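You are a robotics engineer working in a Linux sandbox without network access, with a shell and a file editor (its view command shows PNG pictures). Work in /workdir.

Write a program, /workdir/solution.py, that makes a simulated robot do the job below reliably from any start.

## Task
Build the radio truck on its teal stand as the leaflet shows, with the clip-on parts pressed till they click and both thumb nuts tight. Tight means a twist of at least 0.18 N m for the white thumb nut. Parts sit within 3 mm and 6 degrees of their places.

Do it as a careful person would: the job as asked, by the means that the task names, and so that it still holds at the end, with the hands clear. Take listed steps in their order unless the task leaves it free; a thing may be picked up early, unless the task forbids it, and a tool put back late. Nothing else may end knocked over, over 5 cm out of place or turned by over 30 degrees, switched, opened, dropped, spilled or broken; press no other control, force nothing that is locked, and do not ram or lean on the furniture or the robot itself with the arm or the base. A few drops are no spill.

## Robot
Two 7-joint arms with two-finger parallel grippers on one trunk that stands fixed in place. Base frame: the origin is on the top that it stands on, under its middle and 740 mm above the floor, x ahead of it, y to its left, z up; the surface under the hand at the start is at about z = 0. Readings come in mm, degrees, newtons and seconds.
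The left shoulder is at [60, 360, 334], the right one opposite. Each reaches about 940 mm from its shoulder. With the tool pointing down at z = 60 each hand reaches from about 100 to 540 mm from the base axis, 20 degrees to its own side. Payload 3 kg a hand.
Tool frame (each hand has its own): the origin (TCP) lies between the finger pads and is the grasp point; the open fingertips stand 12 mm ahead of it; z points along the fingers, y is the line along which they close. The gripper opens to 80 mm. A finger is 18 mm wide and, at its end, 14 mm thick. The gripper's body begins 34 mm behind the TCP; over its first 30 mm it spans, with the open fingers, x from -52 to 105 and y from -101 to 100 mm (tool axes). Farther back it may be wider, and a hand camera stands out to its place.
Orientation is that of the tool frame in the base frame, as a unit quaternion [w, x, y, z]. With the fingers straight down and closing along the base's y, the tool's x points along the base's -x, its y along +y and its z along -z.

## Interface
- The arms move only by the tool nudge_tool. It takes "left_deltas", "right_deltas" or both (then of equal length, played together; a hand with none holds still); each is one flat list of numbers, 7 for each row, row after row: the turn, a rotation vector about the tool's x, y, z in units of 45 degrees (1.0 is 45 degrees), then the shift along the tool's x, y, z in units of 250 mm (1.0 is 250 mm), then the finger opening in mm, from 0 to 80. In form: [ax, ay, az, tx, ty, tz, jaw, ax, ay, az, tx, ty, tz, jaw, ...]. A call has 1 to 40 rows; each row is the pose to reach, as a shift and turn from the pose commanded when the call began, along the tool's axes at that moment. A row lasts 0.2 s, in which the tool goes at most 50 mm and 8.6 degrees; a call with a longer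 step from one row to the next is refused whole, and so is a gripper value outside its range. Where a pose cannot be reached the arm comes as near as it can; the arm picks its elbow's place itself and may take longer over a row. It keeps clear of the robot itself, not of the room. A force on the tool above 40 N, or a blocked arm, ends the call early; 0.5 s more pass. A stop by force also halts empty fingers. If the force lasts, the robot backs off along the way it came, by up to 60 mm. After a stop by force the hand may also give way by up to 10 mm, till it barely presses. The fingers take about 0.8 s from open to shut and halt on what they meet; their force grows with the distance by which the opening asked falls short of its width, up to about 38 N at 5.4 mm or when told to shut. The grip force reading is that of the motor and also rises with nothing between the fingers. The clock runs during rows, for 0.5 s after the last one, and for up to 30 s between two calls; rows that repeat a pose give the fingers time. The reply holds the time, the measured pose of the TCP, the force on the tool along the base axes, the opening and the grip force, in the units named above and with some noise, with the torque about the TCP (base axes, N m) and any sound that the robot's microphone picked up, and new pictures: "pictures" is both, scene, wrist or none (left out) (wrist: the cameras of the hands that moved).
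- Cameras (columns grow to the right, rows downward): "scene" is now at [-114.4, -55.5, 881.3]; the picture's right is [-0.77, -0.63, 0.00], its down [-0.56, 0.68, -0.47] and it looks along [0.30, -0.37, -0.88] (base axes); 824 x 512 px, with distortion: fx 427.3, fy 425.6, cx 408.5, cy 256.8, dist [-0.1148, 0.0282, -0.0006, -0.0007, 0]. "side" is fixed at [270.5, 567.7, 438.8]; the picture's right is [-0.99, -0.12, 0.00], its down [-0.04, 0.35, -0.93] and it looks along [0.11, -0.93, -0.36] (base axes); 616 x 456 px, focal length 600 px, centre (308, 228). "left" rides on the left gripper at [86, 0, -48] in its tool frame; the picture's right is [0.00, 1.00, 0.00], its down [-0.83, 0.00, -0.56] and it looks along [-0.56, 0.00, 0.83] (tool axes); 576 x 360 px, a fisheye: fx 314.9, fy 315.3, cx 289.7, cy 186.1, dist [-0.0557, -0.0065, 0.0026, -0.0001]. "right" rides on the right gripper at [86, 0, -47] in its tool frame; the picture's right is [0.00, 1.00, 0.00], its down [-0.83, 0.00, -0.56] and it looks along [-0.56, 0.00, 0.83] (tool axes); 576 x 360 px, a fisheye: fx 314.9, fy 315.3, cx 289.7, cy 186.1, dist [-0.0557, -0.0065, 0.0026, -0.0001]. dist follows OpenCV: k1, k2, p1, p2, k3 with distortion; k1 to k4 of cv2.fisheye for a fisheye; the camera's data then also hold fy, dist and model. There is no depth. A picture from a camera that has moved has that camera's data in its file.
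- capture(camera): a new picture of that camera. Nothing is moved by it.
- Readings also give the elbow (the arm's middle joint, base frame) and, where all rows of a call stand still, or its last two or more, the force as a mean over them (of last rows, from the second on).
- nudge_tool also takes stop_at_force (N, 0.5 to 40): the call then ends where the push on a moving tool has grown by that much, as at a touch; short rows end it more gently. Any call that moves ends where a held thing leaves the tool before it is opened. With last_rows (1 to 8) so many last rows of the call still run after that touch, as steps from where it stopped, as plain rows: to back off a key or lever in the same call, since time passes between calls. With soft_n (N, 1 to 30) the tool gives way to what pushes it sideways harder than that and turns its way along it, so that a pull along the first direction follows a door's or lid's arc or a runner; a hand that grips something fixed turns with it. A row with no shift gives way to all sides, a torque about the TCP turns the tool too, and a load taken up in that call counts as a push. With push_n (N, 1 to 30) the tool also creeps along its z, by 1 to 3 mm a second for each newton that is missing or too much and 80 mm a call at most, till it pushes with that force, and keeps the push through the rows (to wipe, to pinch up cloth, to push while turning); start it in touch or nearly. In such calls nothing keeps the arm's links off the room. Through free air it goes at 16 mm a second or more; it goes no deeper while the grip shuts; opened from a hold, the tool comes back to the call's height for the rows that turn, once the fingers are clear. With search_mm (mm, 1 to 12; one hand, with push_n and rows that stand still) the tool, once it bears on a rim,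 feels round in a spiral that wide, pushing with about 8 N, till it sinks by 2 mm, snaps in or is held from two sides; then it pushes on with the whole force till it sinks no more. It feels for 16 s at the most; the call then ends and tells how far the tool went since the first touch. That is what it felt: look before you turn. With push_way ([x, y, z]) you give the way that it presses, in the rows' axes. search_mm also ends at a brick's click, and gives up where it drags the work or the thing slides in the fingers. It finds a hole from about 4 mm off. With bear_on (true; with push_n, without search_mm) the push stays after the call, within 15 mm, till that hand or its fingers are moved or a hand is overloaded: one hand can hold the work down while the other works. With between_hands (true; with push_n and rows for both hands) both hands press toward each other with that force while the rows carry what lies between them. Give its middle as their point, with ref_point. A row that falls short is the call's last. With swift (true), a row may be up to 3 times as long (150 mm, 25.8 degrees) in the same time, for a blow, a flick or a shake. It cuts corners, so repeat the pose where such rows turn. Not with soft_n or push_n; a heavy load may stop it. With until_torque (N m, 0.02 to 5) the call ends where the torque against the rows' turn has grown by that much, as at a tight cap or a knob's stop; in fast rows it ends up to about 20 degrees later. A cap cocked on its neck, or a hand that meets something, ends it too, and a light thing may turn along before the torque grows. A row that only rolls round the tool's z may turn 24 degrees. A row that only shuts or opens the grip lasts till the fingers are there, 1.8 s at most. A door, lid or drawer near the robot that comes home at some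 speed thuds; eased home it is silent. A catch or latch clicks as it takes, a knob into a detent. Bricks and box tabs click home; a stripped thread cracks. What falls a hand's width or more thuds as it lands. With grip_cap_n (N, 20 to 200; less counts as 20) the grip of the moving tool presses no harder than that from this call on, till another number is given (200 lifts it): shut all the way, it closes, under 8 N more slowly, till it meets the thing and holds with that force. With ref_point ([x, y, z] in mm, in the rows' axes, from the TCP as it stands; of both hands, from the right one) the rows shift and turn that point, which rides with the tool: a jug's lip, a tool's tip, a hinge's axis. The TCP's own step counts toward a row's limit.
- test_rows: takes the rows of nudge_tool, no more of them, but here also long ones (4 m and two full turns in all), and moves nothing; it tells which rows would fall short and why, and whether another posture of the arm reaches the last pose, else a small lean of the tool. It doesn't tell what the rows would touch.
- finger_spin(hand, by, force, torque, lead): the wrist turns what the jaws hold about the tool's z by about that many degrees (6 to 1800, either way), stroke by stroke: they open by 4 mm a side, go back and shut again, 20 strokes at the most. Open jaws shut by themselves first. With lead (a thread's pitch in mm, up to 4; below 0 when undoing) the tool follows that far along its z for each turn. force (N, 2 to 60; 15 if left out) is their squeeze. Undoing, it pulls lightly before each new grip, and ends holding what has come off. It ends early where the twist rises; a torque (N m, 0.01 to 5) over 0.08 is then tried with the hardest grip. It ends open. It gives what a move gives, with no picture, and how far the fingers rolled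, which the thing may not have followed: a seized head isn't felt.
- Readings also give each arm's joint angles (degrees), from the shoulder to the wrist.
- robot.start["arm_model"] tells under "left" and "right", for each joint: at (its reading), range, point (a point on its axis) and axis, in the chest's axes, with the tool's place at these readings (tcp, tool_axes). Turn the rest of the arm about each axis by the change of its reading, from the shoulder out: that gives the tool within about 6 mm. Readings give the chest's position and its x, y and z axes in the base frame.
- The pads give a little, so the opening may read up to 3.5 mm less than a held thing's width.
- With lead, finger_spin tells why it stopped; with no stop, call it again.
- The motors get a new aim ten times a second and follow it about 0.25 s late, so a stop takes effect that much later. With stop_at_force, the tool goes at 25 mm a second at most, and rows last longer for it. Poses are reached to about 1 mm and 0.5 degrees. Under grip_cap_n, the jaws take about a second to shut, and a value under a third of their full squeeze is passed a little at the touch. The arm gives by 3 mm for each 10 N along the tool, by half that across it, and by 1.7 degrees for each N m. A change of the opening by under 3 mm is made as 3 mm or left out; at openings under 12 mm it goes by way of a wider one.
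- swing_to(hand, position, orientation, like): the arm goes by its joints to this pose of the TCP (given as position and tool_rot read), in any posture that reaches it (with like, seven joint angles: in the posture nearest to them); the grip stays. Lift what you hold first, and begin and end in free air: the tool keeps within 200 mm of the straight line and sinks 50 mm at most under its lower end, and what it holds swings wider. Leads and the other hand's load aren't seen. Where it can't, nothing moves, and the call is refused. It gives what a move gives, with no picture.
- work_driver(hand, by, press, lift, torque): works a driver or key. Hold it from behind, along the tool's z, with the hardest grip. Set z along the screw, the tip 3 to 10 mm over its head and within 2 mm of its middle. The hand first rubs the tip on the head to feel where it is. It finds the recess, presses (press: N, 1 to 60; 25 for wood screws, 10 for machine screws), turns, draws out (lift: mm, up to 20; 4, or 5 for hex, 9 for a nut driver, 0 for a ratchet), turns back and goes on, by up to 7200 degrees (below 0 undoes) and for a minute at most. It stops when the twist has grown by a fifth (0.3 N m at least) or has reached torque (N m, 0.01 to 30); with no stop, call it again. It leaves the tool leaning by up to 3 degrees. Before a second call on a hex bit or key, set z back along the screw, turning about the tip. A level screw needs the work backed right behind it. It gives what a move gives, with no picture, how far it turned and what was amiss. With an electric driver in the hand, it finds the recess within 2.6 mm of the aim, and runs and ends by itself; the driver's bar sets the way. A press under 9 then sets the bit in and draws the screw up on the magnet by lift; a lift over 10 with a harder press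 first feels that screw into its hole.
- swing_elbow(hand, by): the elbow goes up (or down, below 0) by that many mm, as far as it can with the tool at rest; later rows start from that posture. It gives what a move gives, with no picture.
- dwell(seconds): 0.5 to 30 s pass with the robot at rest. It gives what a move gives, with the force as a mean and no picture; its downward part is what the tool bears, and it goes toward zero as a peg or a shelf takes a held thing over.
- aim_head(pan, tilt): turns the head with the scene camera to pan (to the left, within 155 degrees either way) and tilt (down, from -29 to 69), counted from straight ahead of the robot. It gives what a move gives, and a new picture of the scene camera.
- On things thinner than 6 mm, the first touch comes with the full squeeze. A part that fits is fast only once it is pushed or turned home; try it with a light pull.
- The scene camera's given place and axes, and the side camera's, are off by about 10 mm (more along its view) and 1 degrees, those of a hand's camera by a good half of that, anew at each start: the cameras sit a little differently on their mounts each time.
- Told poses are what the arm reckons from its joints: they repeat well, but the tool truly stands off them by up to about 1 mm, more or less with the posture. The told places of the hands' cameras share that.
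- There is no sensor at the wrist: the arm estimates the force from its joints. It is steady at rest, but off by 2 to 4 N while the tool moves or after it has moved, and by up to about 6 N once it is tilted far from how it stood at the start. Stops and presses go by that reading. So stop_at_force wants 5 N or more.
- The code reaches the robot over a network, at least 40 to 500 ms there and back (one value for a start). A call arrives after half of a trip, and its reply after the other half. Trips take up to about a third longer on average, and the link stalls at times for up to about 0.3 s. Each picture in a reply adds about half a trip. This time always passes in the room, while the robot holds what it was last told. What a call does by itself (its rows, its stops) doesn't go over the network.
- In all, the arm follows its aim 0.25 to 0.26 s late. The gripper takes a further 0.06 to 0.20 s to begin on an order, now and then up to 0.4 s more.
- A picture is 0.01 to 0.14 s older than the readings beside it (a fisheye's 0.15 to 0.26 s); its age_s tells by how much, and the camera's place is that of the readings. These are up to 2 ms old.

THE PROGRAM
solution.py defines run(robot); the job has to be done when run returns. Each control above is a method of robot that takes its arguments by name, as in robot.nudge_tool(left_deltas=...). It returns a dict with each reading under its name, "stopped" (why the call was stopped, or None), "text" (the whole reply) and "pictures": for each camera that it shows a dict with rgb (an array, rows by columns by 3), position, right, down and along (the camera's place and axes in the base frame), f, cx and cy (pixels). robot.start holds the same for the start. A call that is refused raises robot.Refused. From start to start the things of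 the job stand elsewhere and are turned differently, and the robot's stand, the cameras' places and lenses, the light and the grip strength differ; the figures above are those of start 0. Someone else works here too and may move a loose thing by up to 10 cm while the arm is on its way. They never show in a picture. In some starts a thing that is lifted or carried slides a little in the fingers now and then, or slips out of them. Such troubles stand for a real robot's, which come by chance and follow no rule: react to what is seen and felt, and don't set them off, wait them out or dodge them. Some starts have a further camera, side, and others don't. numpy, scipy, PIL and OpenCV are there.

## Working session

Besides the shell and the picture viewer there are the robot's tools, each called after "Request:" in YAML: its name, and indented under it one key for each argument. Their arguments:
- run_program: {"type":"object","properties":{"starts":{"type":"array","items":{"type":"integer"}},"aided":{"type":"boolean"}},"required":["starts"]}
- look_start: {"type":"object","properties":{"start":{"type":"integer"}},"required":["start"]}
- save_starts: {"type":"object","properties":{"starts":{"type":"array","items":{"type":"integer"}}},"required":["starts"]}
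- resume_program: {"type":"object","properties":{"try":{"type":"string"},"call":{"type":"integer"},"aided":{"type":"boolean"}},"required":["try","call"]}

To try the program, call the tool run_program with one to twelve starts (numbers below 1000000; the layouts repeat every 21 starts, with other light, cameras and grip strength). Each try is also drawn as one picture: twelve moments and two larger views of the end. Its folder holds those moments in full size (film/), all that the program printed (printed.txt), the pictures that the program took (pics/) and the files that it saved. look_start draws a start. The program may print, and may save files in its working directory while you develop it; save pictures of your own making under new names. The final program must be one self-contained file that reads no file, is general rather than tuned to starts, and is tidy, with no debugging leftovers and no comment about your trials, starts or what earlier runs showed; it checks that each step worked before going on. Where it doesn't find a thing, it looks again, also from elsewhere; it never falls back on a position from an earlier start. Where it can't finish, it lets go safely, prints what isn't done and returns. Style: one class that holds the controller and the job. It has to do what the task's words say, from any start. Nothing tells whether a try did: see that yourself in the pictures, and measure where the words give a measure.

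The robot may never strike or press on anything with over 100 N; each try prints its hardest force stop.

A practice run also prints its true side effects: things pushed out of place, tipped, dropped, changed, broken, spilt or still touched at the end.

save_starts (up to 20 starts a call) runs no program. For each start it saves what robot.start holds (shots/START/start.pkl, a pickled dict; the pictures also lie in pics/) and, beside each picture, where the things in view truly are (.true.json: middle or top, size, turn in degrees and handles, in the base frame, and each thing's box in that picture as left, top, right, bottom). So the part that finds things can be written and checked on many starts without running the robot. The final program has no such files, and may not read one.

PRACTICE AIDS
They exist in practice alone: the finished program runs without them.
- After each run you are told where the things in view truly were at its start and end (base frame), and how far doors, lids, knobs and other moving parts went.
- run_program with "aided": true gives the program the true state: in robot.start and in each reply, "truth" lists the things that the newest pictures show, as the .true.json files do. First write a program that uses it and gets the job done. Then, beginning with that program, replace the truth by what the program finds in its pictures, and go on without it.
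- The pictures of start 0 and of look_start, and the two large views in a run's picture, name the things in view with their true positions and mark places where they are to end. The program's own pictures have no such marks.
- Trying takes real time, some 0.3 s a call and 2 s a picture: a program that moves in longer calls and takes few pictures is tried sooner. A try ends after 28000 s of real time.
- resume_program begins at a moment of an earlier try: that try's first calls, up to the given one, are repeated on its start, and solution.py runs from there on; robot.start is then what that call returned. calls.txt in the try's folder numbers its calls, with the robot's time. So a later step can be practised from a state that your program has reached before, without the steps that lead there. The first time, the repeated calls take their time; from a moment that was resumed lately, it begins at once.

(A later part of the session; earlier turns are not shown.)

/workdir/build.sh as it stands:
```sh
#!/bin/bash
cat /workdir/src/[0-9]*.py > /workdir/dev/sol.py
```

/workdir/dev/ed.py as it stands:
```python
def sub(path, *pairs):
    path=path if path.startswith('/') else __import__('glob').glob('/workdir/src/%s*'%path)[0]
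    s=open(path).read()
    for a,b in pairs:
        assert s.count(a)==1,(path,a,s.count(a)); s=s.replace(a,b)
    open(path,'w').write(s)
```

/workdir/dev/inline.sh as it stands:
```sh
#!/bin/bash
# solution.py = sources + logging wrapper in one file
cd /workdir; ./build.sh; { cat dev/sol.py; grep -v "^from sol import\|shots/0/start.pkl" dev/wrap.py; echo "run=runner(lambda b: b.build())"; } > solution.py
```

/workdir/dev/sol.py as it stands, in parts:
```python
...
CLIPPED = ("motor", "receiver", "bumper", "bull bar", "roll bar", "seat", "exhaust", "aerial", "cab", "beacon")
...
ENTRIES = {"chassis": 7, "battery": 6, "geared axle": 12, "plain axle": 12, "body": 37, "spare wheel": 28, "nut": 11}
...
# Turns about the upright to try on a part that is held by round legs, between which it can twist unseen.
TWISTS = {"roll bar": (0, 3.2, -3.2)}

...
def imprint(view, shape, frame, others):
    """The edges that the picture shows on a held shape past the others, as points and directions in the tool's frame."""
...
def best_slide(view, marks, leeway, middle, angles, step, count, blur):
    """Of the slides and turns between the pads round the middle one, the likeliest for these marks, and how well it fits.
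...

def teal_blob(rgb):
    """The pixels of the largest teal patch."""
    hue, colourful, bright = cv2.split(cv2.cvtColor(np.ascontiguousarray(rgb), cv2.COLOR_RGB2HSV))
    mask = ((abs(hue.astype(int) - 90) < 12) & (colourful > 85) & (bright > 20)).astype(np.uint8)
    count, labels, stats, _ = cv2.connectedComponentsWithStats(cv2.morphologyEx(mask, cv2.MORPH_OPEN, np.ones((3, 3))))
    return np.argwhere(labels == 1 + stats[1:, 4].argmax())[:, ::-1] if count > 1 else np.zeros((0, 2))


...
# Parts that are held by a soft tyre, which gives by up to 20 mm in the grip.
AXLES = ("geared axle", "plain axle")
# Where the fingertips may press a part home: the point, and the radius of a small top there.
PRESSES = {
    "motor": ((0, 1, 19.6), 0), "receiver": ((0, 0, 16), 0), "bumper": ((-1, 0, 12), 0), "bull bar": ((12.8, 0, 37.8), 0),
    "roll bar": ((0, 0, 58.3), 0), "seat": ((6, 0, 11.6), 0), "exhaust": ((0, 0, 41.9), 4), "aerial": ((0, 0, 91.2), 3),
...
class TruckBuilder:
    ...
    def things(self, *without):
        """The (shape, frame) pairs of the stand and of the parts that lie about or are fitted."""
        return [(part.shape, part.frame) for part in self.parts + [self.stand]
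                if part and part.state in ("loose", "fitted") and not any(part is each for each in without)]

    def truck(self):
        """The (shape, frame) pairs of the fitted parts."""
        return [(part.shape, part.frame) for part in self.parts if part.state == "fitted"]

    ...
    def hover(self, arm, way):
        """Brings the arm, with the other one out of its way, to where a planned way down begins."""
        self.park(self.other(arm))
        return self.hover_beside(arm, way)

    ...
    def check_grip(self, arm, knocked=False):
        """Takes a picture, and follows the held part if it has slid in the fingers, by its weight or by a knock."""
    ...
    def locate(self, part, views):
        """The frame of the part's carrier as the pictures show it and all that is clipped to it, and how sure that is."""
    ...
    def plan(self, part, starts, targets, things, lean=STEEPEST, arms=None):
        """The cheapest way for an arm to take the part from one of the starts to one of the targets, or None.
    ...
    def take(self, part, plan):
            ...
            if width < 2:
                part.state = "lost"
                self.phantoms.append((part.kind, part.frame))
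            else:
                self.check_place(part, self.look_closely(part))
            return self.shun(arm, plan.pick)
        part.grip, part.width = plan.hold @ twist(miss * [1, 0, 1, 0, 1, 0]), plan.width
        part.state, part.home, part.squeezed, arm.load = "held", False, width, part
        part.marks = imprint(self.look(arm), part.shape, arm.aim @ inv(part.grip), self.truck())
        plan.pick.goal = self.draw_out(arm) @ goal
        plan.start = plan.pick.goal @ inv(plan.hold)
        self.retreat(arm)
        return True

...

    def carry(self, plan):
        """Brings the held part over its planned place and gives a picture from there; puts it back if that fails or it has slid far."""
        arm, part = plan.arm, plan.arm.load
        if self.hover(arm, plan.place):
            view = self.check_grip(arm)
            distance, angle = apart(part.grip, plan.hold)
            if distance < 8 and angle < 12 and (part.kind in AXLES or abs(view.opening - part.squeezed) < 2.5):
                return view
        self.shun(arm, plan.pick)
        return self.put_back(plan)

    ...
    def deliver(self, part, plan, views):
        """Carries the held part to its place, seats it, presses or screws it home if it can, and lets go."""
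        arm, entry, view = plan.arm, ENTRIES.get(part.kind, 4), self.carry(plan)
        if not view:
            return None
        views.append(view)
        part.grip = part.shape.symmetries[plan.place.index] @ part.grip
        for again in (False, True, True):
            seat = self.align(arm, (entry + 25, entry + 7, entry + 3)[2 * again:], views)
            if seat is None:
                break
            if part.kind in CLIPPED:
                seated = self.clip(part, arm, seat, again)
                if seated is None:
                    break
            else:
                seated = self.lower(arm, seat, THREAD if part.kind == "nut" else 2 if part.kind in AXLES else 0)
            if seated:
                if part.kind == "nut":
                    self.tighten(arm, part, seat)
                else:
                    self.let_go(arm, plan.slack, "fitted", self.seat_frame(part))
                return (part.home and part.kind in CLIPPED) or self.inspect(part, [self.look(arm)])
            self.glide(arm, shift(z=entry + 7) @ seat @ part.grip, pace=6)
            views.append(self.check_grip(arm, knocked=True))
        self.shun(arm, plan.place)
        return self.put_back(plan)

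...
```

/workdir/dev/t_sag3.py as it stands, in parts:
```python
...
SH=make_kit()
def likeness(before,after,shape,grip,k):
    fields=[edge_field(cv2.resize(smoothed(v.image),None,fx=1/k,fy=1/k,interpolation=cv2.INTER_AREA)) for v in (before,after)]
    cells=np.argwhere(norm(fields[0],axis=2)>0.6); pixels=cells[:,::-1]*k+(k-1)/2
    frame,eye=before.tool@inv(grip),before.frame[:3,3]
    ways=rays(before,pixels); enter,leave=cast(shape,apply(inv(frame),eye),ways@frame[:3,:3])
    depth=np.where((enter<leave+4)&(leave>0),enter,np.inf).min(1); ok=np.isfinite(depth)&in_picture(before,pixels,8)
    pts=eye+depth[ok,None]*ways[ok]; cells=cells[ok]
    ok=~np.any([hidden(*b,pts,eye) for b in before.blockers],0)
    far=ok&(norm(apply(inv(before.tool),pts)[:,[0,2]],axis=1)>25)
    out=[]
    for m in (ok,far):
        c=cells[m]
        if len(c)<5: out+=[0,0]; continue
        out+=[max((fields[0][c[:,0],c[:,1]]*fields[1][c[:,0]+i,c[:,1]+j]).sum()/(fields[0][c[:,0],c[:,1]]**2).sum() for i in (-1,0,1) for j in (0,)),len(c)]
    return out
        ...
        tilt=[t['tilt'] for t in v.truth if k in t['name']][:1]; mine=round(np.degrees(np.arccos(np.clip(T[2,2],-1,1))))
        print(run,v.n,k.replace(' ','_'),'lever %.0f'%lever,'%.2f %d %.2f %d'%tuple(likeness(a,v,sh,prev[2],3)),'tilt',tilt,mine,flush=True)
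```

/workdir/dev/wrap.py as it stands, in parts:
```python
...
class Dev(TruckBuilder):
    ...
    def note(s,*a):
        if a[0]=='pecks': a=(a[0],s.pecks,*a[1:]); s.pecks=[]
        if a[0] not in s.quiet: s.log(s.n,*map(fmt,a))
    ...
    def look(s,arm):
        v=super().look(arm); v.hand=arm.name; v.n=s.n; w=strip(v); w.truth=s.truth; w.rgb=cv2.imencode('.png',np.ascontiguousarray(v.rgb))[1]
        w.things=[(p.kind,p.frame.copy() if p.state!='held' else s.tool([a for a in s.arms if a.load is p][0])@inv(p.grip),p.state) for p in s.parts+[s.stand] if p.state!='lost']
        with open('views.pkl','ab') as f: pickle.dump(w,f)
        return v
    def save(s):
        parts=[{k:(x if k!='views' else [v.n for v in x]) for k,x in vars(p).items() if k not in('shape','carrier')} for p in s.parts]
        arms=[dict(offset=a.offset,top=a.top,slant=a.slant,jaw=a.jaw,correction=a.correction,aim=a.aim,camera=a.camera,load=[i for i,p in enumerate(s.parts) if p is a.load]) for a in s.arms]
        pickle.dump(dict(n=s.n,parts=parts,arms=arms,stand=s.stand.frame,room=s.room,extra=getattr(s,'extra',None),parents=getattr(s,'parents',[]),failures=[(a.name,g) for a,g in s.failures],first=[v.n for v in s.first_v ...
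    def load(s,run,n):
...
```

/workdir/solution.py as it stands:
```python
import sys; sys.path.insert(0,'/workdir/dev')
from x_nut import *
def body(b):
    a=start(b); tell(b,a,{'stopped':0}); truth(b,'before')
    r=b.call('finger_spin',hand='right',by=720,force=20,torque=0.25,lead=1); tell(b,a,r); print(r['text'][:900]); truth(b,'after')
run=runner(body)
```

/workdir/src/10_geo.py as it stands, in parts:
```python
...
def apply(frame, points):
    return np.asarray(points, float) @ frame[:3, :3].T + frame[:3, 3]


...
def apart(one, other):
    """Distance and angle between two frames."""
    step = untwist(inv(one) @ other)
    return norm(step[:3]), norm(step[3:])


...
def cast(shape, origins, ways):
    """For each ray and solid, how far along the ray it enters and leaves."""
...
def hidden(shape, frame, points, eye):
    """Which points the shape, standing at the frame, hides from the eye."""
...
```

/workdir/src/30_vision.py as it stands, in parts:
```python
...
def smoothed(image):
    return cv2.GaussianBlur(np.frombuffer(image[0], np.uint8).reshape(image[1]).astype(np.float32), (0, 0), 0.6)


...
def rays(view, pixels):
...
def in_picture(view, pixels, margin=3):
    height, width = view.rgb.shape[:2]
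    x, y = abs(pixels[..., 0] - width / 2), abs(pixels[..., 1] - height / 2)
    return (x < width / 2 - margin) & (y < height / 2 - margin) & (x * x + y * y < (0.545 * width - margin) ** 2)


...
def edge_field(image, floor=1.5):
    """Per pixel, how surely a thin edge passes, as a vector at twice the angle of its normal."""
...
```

View /workdir/m1.png

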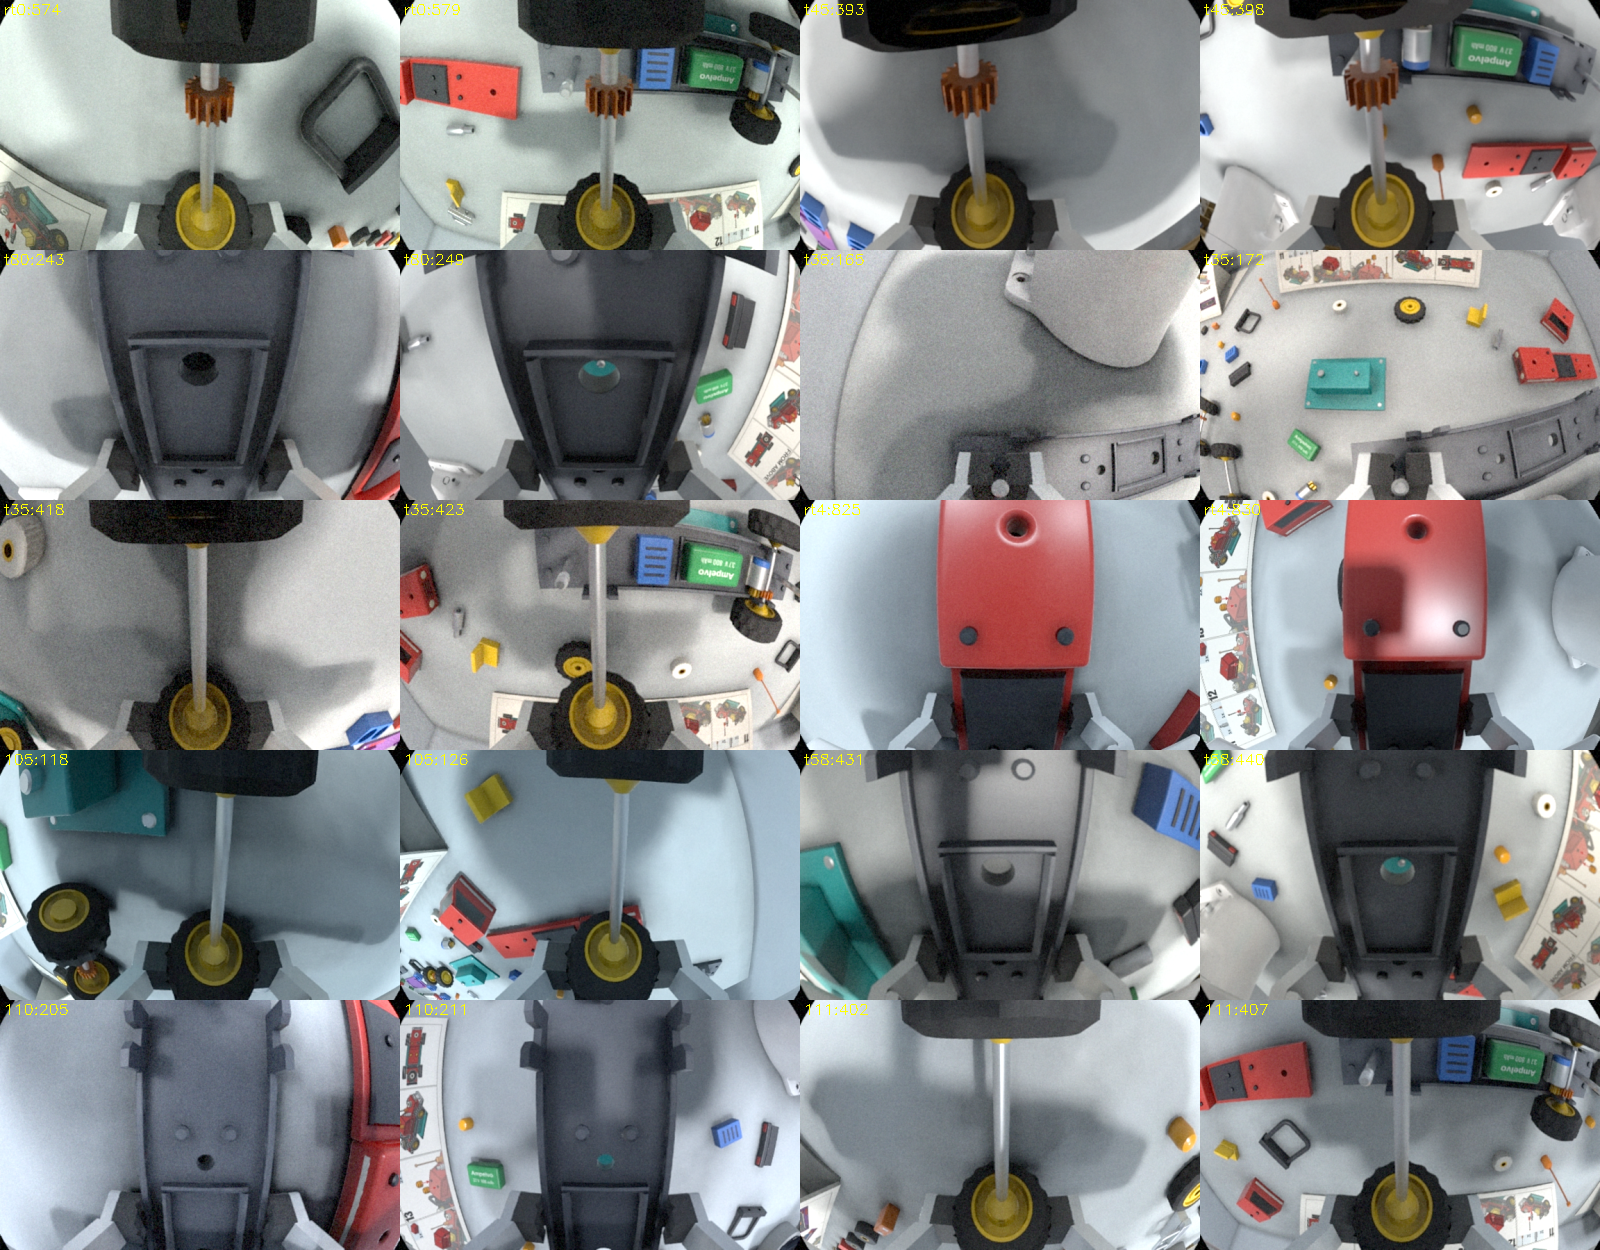

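```bash
cd /workdir/dev; cat > e2.py <<'E'
from ed import sub
sub('30_',
("""def teal_blob(rgb):
""","""def shrunk(view):
    \"\"\"The view at a third of its size, in which the broad edges of a thing near the camera count.\"\"\"
    rgb = cv2.resize(view.rgb, None, fx=1 / 3, fy=1 / 3, interpolation=cv2.INTER_AREA)
    return Record(**dict(vars(view), rgb=rgb, image=(rgb.tobytes(), rgb.shape), focal=view.focal / 3, centre=(view.centre - 1) / 3))


def likeness(before, after, shape, grip):
    \"\"\"How well the far end of a held shape looks in a later picture as it did before; 1 if too little of it shows.\"\"\"
    points, tangents = imprint(shrunk(before), shape, before.tool @ inv(grip), [])
    far = norm(points[:, ::2], axis=1) > 25
    return best_slide(shrunk(after), (points[far], tangents[far]), 30, np.eye(4), np.zeros(1), 0.4, 1, 0)[1] if far.sum() > 40 else 1


def teal_blob(rgb):
"""))
E
../py e2.py; cd ..; ./build.sh; cd dev; sed -e 's/^def likeness(/def likeness0(/' -e "s/'%.2f %d %.2f %d'%tuple(likeness(a,v,sh,prev\[2\],3))/'%.2f %d %.2f %d'%tuple(likeness0(a,v,sh,prev[2],3)),'new %.2f'%likeness(a,v,sh,prev[2])/" t_sag3.py > t_sag4.py; ../py t_sag4.py > /tmp/sag4.txt 2>&1;  sort -k11,11n /tmp/sag4.txt | cut -c1-120 | head -24; awk '{print $11}' /tmp/sag4.txt | sort -n | awk '{a[NR]=$1} END{for(i=1;i<=10;i++) printf "%s ", a[int(NR*i/10)]}'; awk '$11==1' /tmp/sag4.txt | wc -l;  awk '$11==1 && $5>-40' /tmp/sag4.txt | head
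```

```text
                                                                                                                        
    print(run,v.n,k.replace(' ','_'),'lever %.0f'%lever,'%.2f %d %.2f %d'%tuple(likeness0(a,v,sh,prev[2],3)),'new %.2f'%
  File "/workdir/dev/t_sag4.py", line 35, in <module>
Traceback (most recent call last):
TypeError: likeness() takes 2 positional arguments but 4 were given
          0
```

```bash
cd /workdir/dev; grep -n "def likeness\|def sameness\|def shrunk" ../src/*.py; ../py -c "
from ed import sub
sub('30_',('def likeness(before','def sameness(before'))"; cd ..; ./build.sh; cd dev; sed -i 's/%likeness(a,v,sh,prev\[2\])/%sameness(a,v,sh,prev[2])/' t_sag4.py; ../py t_sag4.py > /tmp/sag4.txt 2>&1;  sort -k11,11n /tmp/sag4.txt | cut -c1-120 | head -24; awk '{print $11}' /tmp/sag4.txt | sort -n | awk '{a[NR]=$1} END{for(i=1;i<=10;i++) printf "%s ", a[int(NR*i/10)]}'; echo; awk '$11==1' /tmp/sag4.txt | wc -l;  awk '$11==1 && $5>-40' /tmp/sag4.txt | head
```

```text
../src/30_vision.py:258:def shrunk(view):
../src/30_vision.py:264:def likeness(before, after, shape, grip):
../src/35_detect.py:27:def likeness(features, paints):
070_start59 351 plain_axle lever 43 0.41 1529 0.37 1055 new 0.02 tilt [0] 180
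064_start0 579 plain_axle lever 43 0.18 838 0.05 607 new 0.03 tilt [12] 1
070_start59 213 chassis lever -21 0.05 1343 0.05 1280 new 0.04 tilt [12] 0
066_start35 172 chassis lever -0 0.10 604 0.08 582 new 0.05 tilt [1] 0
071_start80 249 chassis lever 20 0.15 936 0.07 786 new 0.05 tilt [4] 0
064_start2 96 plain_axle lever 43 0.52 844 0.33 431 new 0.06 tilt [75] 0
066_start34 390 geared_axle lever 43 0.58 2077 0.56 1634 new 0.06 tilt [13] 180
071_start79 99 plain_axle lever 43 0.79 1242 0.75 834 new 0.06 tilt [0] 0
073_start114 411 geared_axle lever 43 0.46 1261 0.37 940 new 0.06 tilt [136] 0
066_start32 96 plain_axle lever 43 0.43 1227 0.35 730 new 0.08 tilt [0] 0
071_start80 216 chassis lever -20 0.13 1173 0.13 1157 new 0.08 tilt [13] 0
067_start45 398 geared_axle lever 43 0.22 1699 0.05 1212 new 0.09 tilt [127] 180
070_start57 630 plain_axle lever 43 0.47 1157 0.39 752 new 0.09 tilt [0] 0
066_start34 419 plain_axle lever 43 0.50 1544 0.41 1097 new 0.10 tilt [0] 0
071_start80 387 plain_axle lever 43 0.55 1364 0.53 956 new 0.10 tilt [1] 180
072_start105 577 plain_axle lever 42 0.48 985 0.39 647 new 0.11 tilt [15] 165
073_start111 407 plain_axle lever 43 0.39 1274 0.26 862 new 0.11 tilt [0] 0
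060_start7 356 plain_axle lever 43 0.42 2071 0.38 1682 new 0.12 tilt [0] 0
070_start60 343 geared_axle lever 48 0.52 1168 0.37 683 new 0.12 tilt [13] 0
072_start107 96 plain_axle lever 43 0.57 914 0.47 511 new 0.12 tilt [75] 0
064_start0 549 geared_axle lever 42 0.54 1164 0.46 793 new 0.13 tilt [0] 15
060_start5 187 chassis lever 0 0.42 574 0.29 377 new 0.14 tilt [0] 0
066_start35 423 plain_axle lever 43 0.28 1088 0.16 793 new 0.14 tilt [4] 0
067_start42 459 chassis lever -1 0.33 666 0.26 410 new 0.14 tilt [0] 0
0.14 0.20 0.27 0.33 0.37 0.45 0.52 0.61 0.69 1.00 
14
064_start3 111 body lever 65 0.46 364 0.48 316 new 1.00 tilt [2] 0
070_start58 349 chassis lever 2 0.67 211 0.69 201 new 1.00 tilt [0] 0
```

```bash
cd /workdir/dev; cat > e3.py <<'E'
from ed import sub
import re
p='/workdir/src/30_vision.py'; s=open(p).read()
a,b=s.index('def shrunk(view):'),s.index('def teal_blob(rgb):')
s=s[:a]+'''def sameness(before, after, shape, grip):
    """How well the broad edges on the far end of a held shape recur in a later picture; 1 if too little of it shows."""
    first, second = (edge_field(cv2.resize(smoothed(view.image), None, fx=1 / 3, fy=1 / 3, interpolation=cv2.INTER_AREA))
                     for view in (before, after))
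    cells, frame, eye = np.argwhere(norm(first, axis=2) > 0.6), before.tool @ inv(grip), before.frame[:3, 3]
    ways = rays(before, 3 * cells[:, ::-1] + 1)
    enter, leave = cast(shape, apply(inv(frame), eye), ways @ frame[:3, :3])
    depth = np.where((enter < leave + 4) & (leave > 0), enter, 1000).min(1)
    points = eye + depth[:, None] * ways
    far = (depth < 1000) & (norm(apply(inv(before.tool), points)[:, ::2], axis=1) > 25) & in_picture(before, 3 * cells[:, ::-1] + 1, 8)
    rows, columns = cells[far & ~np.any([hidden(*blocker, points, eye) for blocker in before.blockers], 0)].T
    edges = first[rows, columns]
    return max((edges * second[rows + step, columns]).sum() for step in (-1, 0, 1)) / (edges ** 2).sum() if len(rows) > 150 else 1


'''+s[b:]
open(p,'w').write(s)
sub('70_',
("""        part.marks = imprint(self.look(arm), part.shape, arm.aim @ inv(part.grip), self.truck())
""","""        part.gripped = self.look(arm)
        part.marks = imprint(part.gripped, part.shape, arm.aim @ inv(part.grip), self.truck())
"""),
("""    def carry(self, plan):
        \"\"\"Brings the held part over its planned place and gives a picture from there; puts it back if that fails or it has slid far.\"\"\"
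        arm, part = plan.arm, plan.arm.load
        if self.hover(arm, plan.place):
            view = self.check_grip(arm)
            distance, angle = apart(part.grip, plan.hold)
            if distance < 8 and angle < 12 and (part.kind in AXLES or abs(view.opening - part.squeezed) < 2.5):
                return view
""","""    def carry(self, plan, strictly=False):
        \"\"\"Brings the held part over its planned place and gives a picture from there.

        Puts it back if that fails, if it has slid far or, strictly, if it has moved in a way that can't be followed.\"\"\"
        arm, part, grip = plan.arm, plan.arm.load, plan.arm.load.grip
        if self.hover(arm, plan.place):
            view = self.check_grip(arm)
            distance, angle = apart(part.grip, plan.hold)
            sagged = strictly and np.allclose(grip, part.grip) and sameness(part.gripped, view, part.shape, grip) < 0.18
            self.note("same", part.kind, sameness(part.gripped, view, part.shape, grip), "SAGGED" * bool(sagged))
            if distance < 8 and angle < 12 and not sagged and (part.kind in AXLES or abs(view.opening - part.squeezed) < 2.5):
                return view
"""))
sub('75_',
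("""        arm, entry, view = plan.arm, ENTRIES.get(part.kind, 4), self.carry(plan)
""","""        arm, entry, view = plan.arm, ENTRIES.get(part.kind, 4), self.carry(plan, part.kind in LONG and part.tries < 6)
"""))
sub('20_',
("""TWISTS = {""","""TWISTS = {"""))
sub('45_',
("""AXLES = ("geared axle", "plain axle")
""","""AXLES = ("geared axle", "plain axle")
# Parts whose far end may sag in the grip.
LONG = AXLES + ("chassis", "body")
"""))
sub('/workdir/dev/wrap.py',("if k not in('shape','carrier')}","if k not in('shape','carrier','gripped')}"))
E
../py e3.py; cd ..; ./build.sh; cd dev; ../py t_sag4.py > /tmp/sag4.txt 2>&1;  sort -k11,11n /tmp/sag4.txt | cut -c1-120 | head -16; grep -n "^def hidden" -A14 ../src/10_geo.py;  grep -n "^def cast" -A14 ../src/10_geo.py
```

```text
064_start0 579 plain_axle lever 43 0.18 838 0.05 607 new 0.05 tilt [12] 1
067_start45 398 geared_axle lever 43 0.22 1699 0.05 1212 new 0.05 tilt [127] 180
070_start59 213 chassis lever -21 0.05 1343 0.05 1280 new 0.05 tilt [12] 0
071_start80 249 chassis lever 20 0.15 936 0.07 786 new 0.07 tilt [4] 0
066_start35 172 chassis lever -0 0.10 604 0.08 582 new 0.08 tilt [1] 0
071_start80 216 chassis lever -20 0.13 1173 0.13 1157 new 0.13 tilt [13] 0
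066_start35 423 plain_axle lever 43 0.28 1088 0.16 793 new 0.16 tilt [4] 0
060_start4 830 body lever 21 0.18 1281 0.17 1209 new 0.17 tilt [4] 0
072_start105 126 plain_axle lever 43 0.34 860 0.17 494 new 0.17 tilt [13] 0
070_start58 440 chassis lever 20 0.22 972 0.21 958 new 0.21 tilt [0] 0
072_start110 211 chassis lever -0 0.33 702 0.24 466 new 0.24 tilt [0] 0
067_start42 459 chassis lever -1 0.33 666 0.26 410 new 0.26 tilt [0] 0
073_start111 407 plain_axle lever 43 0.39 1274 0.26 862 new 0.26 tilt [0] 0
066_start27 266 chassis lever -2 0.24 1413 0.27 1054 new 0.27 tilt [0] 0
066_start27 557 plain_axle lever 43 0.36 1021 0.27 728 new 0.27 tilt [0] 0
073_start112 384 plain_axle lever 43 0.39 1177 0.27 852 new 0.27 tilt [0] 0
158:def hidden(shape, frame, points, eye):
159-    """Which points the shape, standing at the frame, hides from the eye."""
160-    points, eye = apply(inv(frame), points), apply(inv(frame), eye)
161-    ways = unit(eye - points)
162-    near = np.flatnonzero(norm(np.cross(shape.middle - eye, ways), axis=1) < shape.radius)
163-    result = np.zeros(len(points), bool)
164-    if len(near):
165-        enter, leave = cast(shape, points[near], ways[near])
166-        before = enter < norm(eye - points[near], axis=1)[:, None]
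167-        result[near] = ((leave - np.maximum(enter, 0) > 0.4) & before).any(1)
168-    return result
169-
170-
171-def outline(shape, frame, eye, most=700):
172-    """Points and directions (base frame) of the edges that the shape shows to the eye."""
149:def cast(shape, origins, ways):
150-    """For each ray and solid, how far along the ray it enters and leaves."""
151-    slope = (ways @ shape.planes[:, :3].T).astype(np.float32)
152-    slope[abs(slope) < 1e-7] = 1e-7
153-    reach = -(np.atleast_2d(origins) @ shape.planes[:, :3].T + shape.planes[:, 3]).astype(np.float32) / slope
154-    return (np.maximum.reduceat(np.where(slope < 0, reach, -1e9), shape.first, axis=1),
155-            np.minimum.reduceat(np.where(slope > 0, reach, 1e9), shape.first, axis=1))
156-
157-
158-def hidden(shape, frame, points, eye):
159-    """Which points the shape, standing at the frame, hides from the eye."""
160-    points, eye = apply(inv(frame), points), apply(inv(frame), eye)
161-    ways = unit(eye - points)
162-    near = np.flatnonzero(norm(np.cross(shape.middle - eye, ways), axis=1) < shape.radius)
163-    result = np.zeros(len(points), bool)
```

```bash
cd /workdir; awk '$1>=478 && $1<=700' runs/073_start109/log.txt | cut -c1-150 | head -60; echo; cat runs/07[0-3]*/log.txt | awk '$2=="carrier"{s=$(NF-1); c=$NF; if (s<0.2 && c>200) print}' | wc -l;  cat runs/07[0-3]*/log.txt | grep -c " carrier "; for f in runs/07[0-3]*/log.txt; do awk -v f=$f '$2=="carrier"{s=$(NF-1); c=$NF; l=$0} $2=="inspect" && s<0.2 && c>200 {print f, l, "|", $0}' $f; done | cut -c6-170 | head -40
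```

```text
480 place geared axle 0.83 [0.0 0.0 -0.3 -0.0 -0.0 0.1] 6
482 place geared axle 0.68 [-0.0 -0.0 -0.1 -0.1 -0.0 0.0] 7
484 shut 36.60 55.20 34.70 [-0.2 0.3 -0.3 0.0 0.2 -0.0]
490 carrier [1.7 -0.0 -0.3 0.0 0.1 0.1] 0.40 242
492 carrier [1.8 -0.1 -0.4 -0.0 0.1 0.1] 0.28 346
494 carrier [1.8 -0.1 -0.4 0.0 0.1 0.1] 0.25 402
496 sink [-0.7 -0.2 -0.0] [-3.0 2.5 1.3]
497 tipped [1 2 2 1 1 2 5 6]
498 sink [0.2 0.4 1.0] [-2.5 2.4 2.8]
503 clear 0 0 [-3.6 inf -3.1 inf -3.3 inf -2.8 inf -2.9 inf]
506 carrier [2.6 0.1 -0.1 -0.0 0.0 -0.0] 0.00 224
506 inspect geared axle 0.38 0.14 [-0.3 -0.0 0.4 -0.0 0.0 0.3]
514 carrier [2.0 -0.3 0.0 0.0 0.0 -0.1] 0.01 1064
514 inspect geared axle 0.27 0.17 [-0.2 0.2 -0.2 0.1 0.0 0.2]
523 carrier [1.8 -0.3 -0.1 0.0 -0.0 0.1] 0.00 1132
523 inspect geared axle 0.66 0.14 [0.1 -0.0 -0.4 -0.5 0.0 -0.1]
551 review exhaust 0.41
551 seek geared axle 14 [geared axle]
613 seek geared axle 28 [geared axle]
678 seek geared axle 28 [geared axle]
678 -- geared axle 4 1013s
689 carrier [2.0 -0.4 0.0 0.0 0.0 -0.2] 0.02 1094
689 inspect geared axle 0.18 0.15 [0.0 -0.1 -0.0 0.2 0.1 0.0]

16
1616
070_start59/log.txt 843 carrier [-0.6 -0.9 -0.0 -0.0 -0.0 -0.2] 0.09 341 | 843 inspect chassis 8.28 0.36 [-0.1 6.2 -0.1 -0.1 0.1 -3.2]
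073_start109/log.txt 506 carrier [2.6 0.1 -0.1 -0.0 0.0 -0.0] 0.00 224 | 506 inspect geared axle 0.38 0.14 [-0.3 -0.0 0.4 -0.0 0.0 0.3]
073_start109/log.txt 514 carrier [2.0 -0.3 0.0 0.0 0.0 -0.1] 0.01 1064 | 514 inspect geared axle 0.27 0.17 [-0.2 0.2 -0.2 0.1 0.0 0.2]
073_start109/log.txt 523 carrier [1.8 -0.3 -0.1 0.0 -0.0 0.1] 0.00 1132 | 523 inspect geared axle 0.66 0.14 [0.1 -0.0 -0.4 -0.5 0.0 -0.1]
073_start109/log.txt 689 carrier [2.0 -0.4 0.0 0.0 0.0 -0.2] 0.02 1094 | 689 inspect geared axle 0.18 0.15 [0.0 -0.1 -0.0 0.2 0.1 0.0]
073_start109/log.txt 857 carrier [1.8 -0.7 0.1 0.0 0.0 -0.3] 0.01 1150 | 857 inspect geared axle 0.51 0.15 [-0.2 -0.0 -0.5 -0.1 0.1 -0.0]
073_start109/log.txt 1031 carrier [1.8 -0.8 -0.0 0.0 0.0 -0.2] 0.01 1147 | 1031 inspect geared axle 0.22 0.15 [0.3 0.2 0.2 0.1 -0.1 -0.2]
073_start117/log.txt 932 carrier [-0.5 -0.8 -0.0 0.0 0.0 -0.8] 0.09 209 | 932 inspect nut 8.12 0.44 [0.5 8.9 0.1 0.5 -12.4 -11.8]
```

```bash
cd /workdir/dev; cat > e4.py <<'E'
from ed import sub
sub('55_',
("""        If it is not, it counts as loose where it is seen, or as lost.\"\"\"
        others, slack = self.things(part), 8 if part.kind == "nut" else 5.5 if part.kind in CLIPPED else 3.5
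""","""        If it is not, it counts as loose where it is seen, or as lost; if the truck is not seen either, that is to be checked.\"\"\"
        others, slack, sure = self.things(part), 8 if part.kind == "nut" else 5.5 if part.kind in CLIPPED else 3.5, 1
"""),
("""            seat = self.locate(part, views)[0] @ part.seat
            frame, merit = find_near""","""            place, sure = self.locate(part, views)
            seat = place @ part.seat
            frame, merit = find_near"""),
("""        part.home = False
""","""        part.home = False
        if sure < 0.12 and part.step and not part.vouched:
            self.suspect = part
"""))
E
../py e4.py; cd ..; dev/inline.sh; ./py -c "import ast;ast.parse(open('/workdir/solution.py').read())"
```

```text
(no output)
```

Request:
run_program:
  starts: [130,133,138,141,144,121]
  aided: true

```text
start 130: the program ran to its end; ended at 2523 s after 1162 calls; force stops 0; side effects: none; picture: runs/075_start130/film.png
truly, at the start (base frame, mm): truck chassis middle [166.0, -658.0, 33.0], turned 180.0 degrees; truck battery middle [265.0, -238.0, 9.0], turned -78.0 degrees; plain axle middle [115.0, -195.0, 27.0], turned -36.0 degrees; geared axle middle [153.0, -10.0, 27.0], turned -86.0 degrees; truck body middle [353.0, -592.0, 18.0], turned -88.0 degrees; spare wheel middle [356.0, -143.0, 9.0], turned -108.0 degrees; truck motor middle [311.0, -420.0, 10.0], turned 145.0 degrees; radio receiver middle [461.0, -269.0, 8.0], turned -38.0 degrees; truck bumper middle [436.0, -674.0, 7.0], turned 105.0 degrees; bull bar middle [455.0, -364.0, 13.0], turned 163.0 degrees; white thumb nut middle [267.0, -120.0, 7.0], turned 158.0 degrees; white thumb nut middle [178.0, -295.0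, 7.0], turned -82.0 degrees; truck seat middle [392.0, -400.0, 17.0], turned -166.0 degrees; roll bar middle [269.0, -336.0, 9.0], turned 155.0 degrees; truck aerial middle [395.0, -39.0, 46.0], turned -95.0 degrees; exhaust stack middle [256.0, 3.0, 7.0], turned -177.0 degrees
truly, at the end (base frame, mm): truck chassis middle [325.0, -300.0, 67.0], turned -90.0 degrees; truck battery middle [324.0, -289.0, 51.0], turned -90.0 degrees; plain axle middle [324.0, -372.0, 53.0], turned -90.0 degrees; geared axle middle [324.0, -228.0, 53.0], turned -90.0 degrees; truck body middle [325.0, -299.0, 74.0], turned -90.0 degrees; spare wheel middle [324.0, -210.0, 79.0], turned 84.0 degrees; truck motor middle [328.0, -242.0, 52.0], turned -90.0 degrees; radio receiver middle [325.0, -337.0, 50.0], turned -90.0 degrees; truck bumper middle [324.0, -185.0, 49.0], turned -91.0 degrees; bull bar middle [325.0, -414.0, 62.0], turned -90.0 degrees; white thumb nut middle [325.0, -390.0, 95.0], turned -114.0 degrees; white thumb nut middle [325.0, -210.0, 95.0], turned -68.0 degrees; truck seat middle [325.0, -289.0, 91.0], turned -90.0 degrees; roll bar middle [325.0, -252.0, 100.0], turned 91.0 degrees; truck aerial middle [341.0, -353.0, 134.0], turned -155.0 degrees; exhaust stack middle [309.0, -353.0, 109.0], turned -34.0 degrees
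The truck is built.
calls 1159 1625 s cpu 251 MB 575

start 133: the program ran to its end; ended at 2087 s after 830 calls; force stops 0; side effects: none; picture: runs/075_start133/film.png
truly, at the start (base frame, mm): truck chassis middle [221.0, -369.0, 33.0], turned 86.0 degrees; truck battery middle [457.0, -67.0, 9.0], turned 116.0 degrees; plain axle middle [297.0, 61.0, 27.0], turned -55.0 degrees; geared axle middle [132.0, -91.0, 27.0], turned 37.0 degrees; truck body middle [321.0, -264.0, 18.0], turned -79.0 degrees; spare wheel middle [230.0, 279.0, 9.0], turned -154.0 degrees; truck motor middle [422.0, 240.0, 10.0], turned -116.0 degrees; radio receiver middle [305.0, 182.0, 8.0], turned -38.0 degrees; truck bumper middle [580.0, -253.0, 7.0], turned -103.0 degrees; bull bar middle [261.0, -65.0, 13.0], turned -78.0 degrees; white thumb nut middle [197.0, 8.0, 7.0], turned 72.0 degrees; white thumb nut middle [78.0, 113.0, 7.0], turned -84.0 degrees; truck seat middle [406.0, -209.0, 17.0], turned -110.0 degrees; roll bar middle [439.0, 70.0, 6.0], turned -146.0 degrees; truck aerial middle [505.0, 93.0, 46.0], turned -93.0 degrees; exhaust stack middle [377.0, 190.0, 7.0], turned -35.0 degrees
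truly, at the end (base frame, mm): truck chassis middle [325.0, 0.0, 67.0], turned -90.0 degrees; truck battery middle [325.0, 10.0, 51.0], turned -90.0 degrees; plain axle middle [325.0, -72.0, 53.0], turned -90.0 degrees; geared axle middle [326.0, 72.0, 53.0], turned -90.0 degrees; truck body middle [324.0, 1.0, 74.0], turned -90.0 degrees; spare wheel middle [325.0, 89.0, 79.0], turned -117.0 degrees; truck motor middle [328.0, 57.0, 52.0], turned -90.0 degrees; radio receiver middle [325.0, -37.0, 51.0], turned -90.0 degrees; truck bumper middle [325.0, 114.0, 49.0], turned -90.0 degrees; bull bar middle [325.0, -115.0, 62.0], turned -90.0 degrees; white thumb nut middle [325.0, -90.0, 95.0], turned 123.0 degrees; white thumb nut middle [325.0, 90.0, 95.0], turned -24.0 degrees; truck seat middle [324.0, 11.0, 91.0], turned -90.0 degrees; roll bar middle [324.0, 48.0, 100.0], turned 90.0 degrees; truck aerial middle [340.0, -53.0, 134.0], turned 57.0 degrees; exhaust stack middle [308.0, -53.0, 109.0], turned -59.0 degrees
The truck is built.
calls 830 1351 s cpu 178 MB 565

start 138: the program ran to its end; ended at 2507 s after 1034 calls; force stops 0; side effects: none; picture: runs/075_start138/film.png
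truly, at the start (base frame, mm): truck chassis middle [240.0, -313.0, 33.0], turned 82.0 degrees; truck battery middle [497.0, 334.0, 9.0], turned 21.0 degrees; plain axle middle [152.0, 119.0, 27.0], turned -77.0 degrees; geared axle middle [375.0, 235.0, 27.0], turned 4.0 degrees; truck body middle [335.0, -289.0, 18.0], turned -90.0 degrees; spare wheel middle [413.0, 118.0, 9.0], turned 69.0 degrees; truck motor middle [422.0, 17.0, 10.0], turned 97.0 degrees; radio receiver middle [489.0, -186.0, 8.0], turned -170.0 degrees; truck bumper middle [276.0, 153.0, 7.0], turned 166.0 degrees; bull bar middle [82.0, -176.0, 13.0], turned -137.0 degrees; white thumb nut middle [134.0, 18.0, 7.0], turned -29.0 degrees; white thumb nut middle [174.0, -104.0, 7.0], turned 88.0 degrees; truck seat middle [226.0, -125.0, 17.0], turned 104.0 degrees; roll bar middle [437.0, -57.0, 6.0], turned 62.0 degrees; truck aerial middle [470.0, 227.0, 46.0], turned -68.0 degrees; exhaust stack middle [239.0, -28.0, 7.0], turned -141.0 degrees
truly, at the end (base frame, mm): truck chassis middle [325.0, 0.0, 67.0], turned -90.0 degrees; truck battery middle [324.0, 9.0, 51.0], turned -90.0 degrees; plain axle middle [324.0, -72.0, 53.0], turned -90.0 degrees; geared axle middle [324.0, 71.0, 53.0], turned -90.0 degrees; truck body middle [325.0, 1.0, 74.0], turned -90.0 degrees; spare wheel middle [324.0, 89.0, 79.0], turned -111.0 degrees; truck motor middle [328.0, 57.0, 52.0], turned -89.0 degrees; radio receiver middle [325.0, -37.0, 50.0], turned -89.0 degrees; truck bumper middle [325.0, 114.0, 49.0], turned -91.0 degrees; bull bar middle [325.0, -115.0, 62.0], turned -89.0 degrees; white thumb nut middle [325.0, 90.0, 95.0], turned -59.0 degrees; white thumb nut middle [325.0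, -90.0, 95.0], turned 69.0 degrees; truck seat middle [325.0, 11.0, 91.0], turned -90.0 degrees; roll bar middle [325.0, 48.0, 100.0], turned 90.0 degrees; truck aerial middle [340.0, -53.0, 134.0], turned 69.0 degrees; exhaust stack middle [308.0, -53.0, 109.0], turned 85.0 degrees
The exhaust slipped out of the fingers.
The aerial slipped out of the fingers.
The truck is built.
calls 1034 1535 s cpu 213 MB 593

start 141: the program ran to its end; ended at 2531 s after 1096 calls; force stops 0; side effects: none; picture: runs/075_start141/film.png
truly, at the start (base frame, mm): truck chassis middle [235.0, -394.0, 33.0], turned -91.0 degrees; truck battery middle [442.0, -383.0, 9.0], turned 1.0 degrees; plain axle middle [243.0, 163.0, 27.0], turned 0.0 degrees; geared axle middle [453.0, 249.0, 27.0], turned -36.0 degrees; truck body middle [335.0, -339.0, 18.0], turned -90.0 degrees; spare wheel middle [318.0, 102.0, 9.0], turned 2.0 degrees; truck motor middle [92.0, 189.0, 10.0], turned -112.0 degrees; radio receiver middle [242.0, -89.0, 8.0], turned 121.0 degrees; truck bumper middle [424.0, -43.0, 7.0], turned 64.0 degrees; bull bar middle [312.0, -177.0, 13.0], turned 92.0 degrees; white thumb nut middle [58.0, -142.0, 7.0], turned -18.0 degrees; white thumb nut middle [253.0, 23.0, 7.0], turned -78.0 degrees; truck seat middle [506.0, -240.0, 17.0], turned -176.0 degrees; roll bar middle [163.0, 154.0, 6.0], turned 170.0 degrees; truck aerial middle [417.0, 46.0, 46.0], turned -54.0 degrees; exhaust stack middle [426.0, -114.0, 7.0], turned -44.0 degrees
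truly, at the end (base frame, mm): truck chassis middle [325.0, -50.0, 67.0], turned -90.0 degrees; truck battery middle [325.0, -40.0, 51.0], turned -89.0 degrees; plain axle middle [325.0, -122.0, 53.0], turned -90.0 degrees; geared axle middle [325.0, 22.0, 53.0], turned -89.0 degrees; truck body middle [326.0, -49.0, 74.0], turned -90.0 degrees; spare wheel middle [324.0, 39.0, 79.0], turned -145.0 degrees; truck motor middle [328.0, 7.0, 52.0], turned -89.0 degrees; radio receiver middle [325.0, -87.0, 50.0], turned -89.0 degrees; truck bumper middle [325.0, 64.0, 49.0], turned -90.0 degrees; bull bar middle [326.0, -165.0, 62.0], turned -90.0 degrees; white thumb nut middle [326.0, -140.0, 95.0], turned 53.0 degrees; white thumb nut middle [325.0, 40.0, 95.0], turned -63.0 degrees; truck seat middle [326.0, -39.0, 91.0], turned -90.0 degrees; roll bar middle [325.0, -2.0, 100.0], turned 89.0 degrees; truck aerial middle [342.0, -103.0, 134.0], turned -161.0 degrees; exhaust stack middle [310.0, -103.0, 109.0], turned -56.0 degrees
The nut slipped out of the fingers.
The truck is built.
calls 1096 1547 s cpu 211 MB 574

start 144: the program ran to its end; ended at 2044 s after 870 calls; force stops 0; side effects: none; picture: runs/075_start144/film.png
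truly, at the start (base frame, mm): truck chassis middle [140.0, -143.0, 33.0], turned 59.0 degrees; truck battery middle [390.0, 34.0, 9.0], turned -126.0 degrees; plain axle middle [311.0, 294.0, 27.0], turned -175.0 degrees; geared axle middle [165.0, 223.0, 27.0], turned 112.0 degrees; truck body middle [325.0, -344.0, 18.0], turned 79.0 degrees; spare wheel middle [376.0, 111.0, 9.0], turned -9.0 degrees; truck motor middle [412.0, 178.0, 10.0], turned 22.0 degrees; radio receiver middle [449.0, 62.0, 8.0], turned 133.0 degrees; truck bumper middle [474.0, -26.0, 7.0], turned 7.0 degrees; bull bar middle [453.0, -222.0, 20.0], turned -72.0 degrees; white thumb nut middle [302.0, 121.0, 7.0], turned 35.0 degrees; white thumb nut middle [270.0, -89.0, 7.0], turned -57.0 degrees; truck seat middle [416.0, -145.0, 17.0], turned -133.0 degrees; roll bar middle [457.0, 278.0, 6.0], turned -152.0 degrees; truck aerial middle [468.0, 164.0, 46.0], turned -76.0 degrees; exhaust stack middle [290.0, -143.0, 7.0], turned 18.0 degrees
truly, at the end (base frame, mm): truck chassis middle [325.0, 1.0, 67.0], turned -91.0 degrees; truck battery middle [325.0, 11.0, 51.0], turned -91.0 degrees; plain axle middle [324.0, -71.0, 53.0], turned -91.0 degrees; geared axle middle [326.0, 73.0, 53.0], turned -91.0 degrees; truck body middle [325.0, 2.0, 74.0], turned -91.0 degrees; spare wheel middle [326.0, 90.0, 79.0], turned -41.0 degrees; truck motor middle [328.0, 58.0, 52.0], turned -92.0 degrees; radio receiver middle [325.0, -36.0, 50.0], turned 89.0 degrees; truck bumper middle [326.0, 115.0, 49.0], turned -91.0 degrees; bull bar middle [324.0, -114.0, 62.0], turned -90.0 degrees; white thumb nut middle [326.0, 91.0, 95.0], turned -131.0 degrees; white thumb nut middle [324.0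, -89.0, 95.0], turned -106.0 degrees; truck seat middle [325.0, 12.0, 91.0], turned -91.0 degrees; roll bar middle [326.0, 49.0, 100.0], turned 90.0 degrees; truck aerial middle [340.0, -52.0, 134.0], turned 164.0 degrees; exhaust stack middle [308.0, -52.0, 109.0], turned -75.0 degrees
The truck is built.
calls 870 1339 s cpu 174 MB 555

start 121: the program ran to its end; ended at 2761 s after 1152 calls; force stops 0; side effects: none; picture: runs/075_start121/film.png
truly, at the start (base frame, mm): truck chassis middle [238.0, -389.0, 33.0], turned 88.0 degrees; truck battery middle [118.0, -103.0, 9.0], turned -162.0 degrees; plain axle middle [305.0, -81.0, 27.0], turned 23.0 degrees; geared axle middle [118.0, 87.0, 27.0], turned 61.0 degrees; truck body middle [382.0, -440.0, 18.0], turned -108.0 degrees; spare wheel middle [228.0, 32.0, 9.0], turned 92.0 degrees; truck motor middle [405.0, -109.0, 10.0], turned -127.0 degrees; radio receiver middle [153.0, -275.0, 8.0], turned 81.0 degrees; truck bumper middle [94.0, -213.0, 7.0], turned -130.0 degrees; bull bar middle [156.0, -521.0, 13.0], turned 27.0 degrees; white thumb nut middle [293.0, 63.0, 7.0], turned -112.0 degrees; white thumb nut middle [469.0, -173.0, 7.0], turned 52.0 degrees; truck seat middle [464.0, -285.0, 17.0], turned 129.0 degrees; roll bar middle [440.0, 52.0, 6.0], turned -141.0 degrees; truck aerial middle [368.0, 78.0, 46.0], turned -85.0 degrees; exhaust stack middle [379.0, -281.0, 7.0], turned -121.0 degrees
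truly, at the end (base frame, mm): truck chassis middle [325.0, -200.0, 67.0], turned -90.0 degrees; truck battery middle [325.0, -190.0, 51.0], turned 90.0 degrees; plain axle middle [325.0, -272.0, 53.0], turned -90.0 degrees; geared axle middle [326.0, -129.0, 53.0], turned -91.0 degrees; truck body middle [325.0, -199.0, 74.0], turned -91.0 degrees; spare wheel middle [326.0, -111.0, 79.0], turned 167.0 degrees; truck motor middle [329.0, -143.0, 52.0], turned -90.0 degrees; radio receiver middle [325.0, -237.0, 50.0], turned 90.0 degrees; truck bumper middle [326.0, -86.0, 49.0], turned -90.0 degrees; bull bar middle [325.0, -315.0, 62.0], turned -90.0 degrees; white thumb nut middle [325.0, -290.0, 95.0], turned -42.0 degrees; white thumb nut middle [326.0, -110.0, 95.0], turned -127.0 degrees; truck seat middle [325.0, -189.0, 91.0], turned -91.0 degrees; roll bar middle [326.0, -152.0, 100.0], turned 90.0 degrees; truck aerial middle [341.0, -253.0, 134.0], turned -56.0 degrees; exhaust stack middle [309.0, -253.0, 109.0], turned -34.0 degrees
The roll bar slipped out of the fingers.
The truck is built.
calls 1146 1798 s cpu 282 MB 569
```

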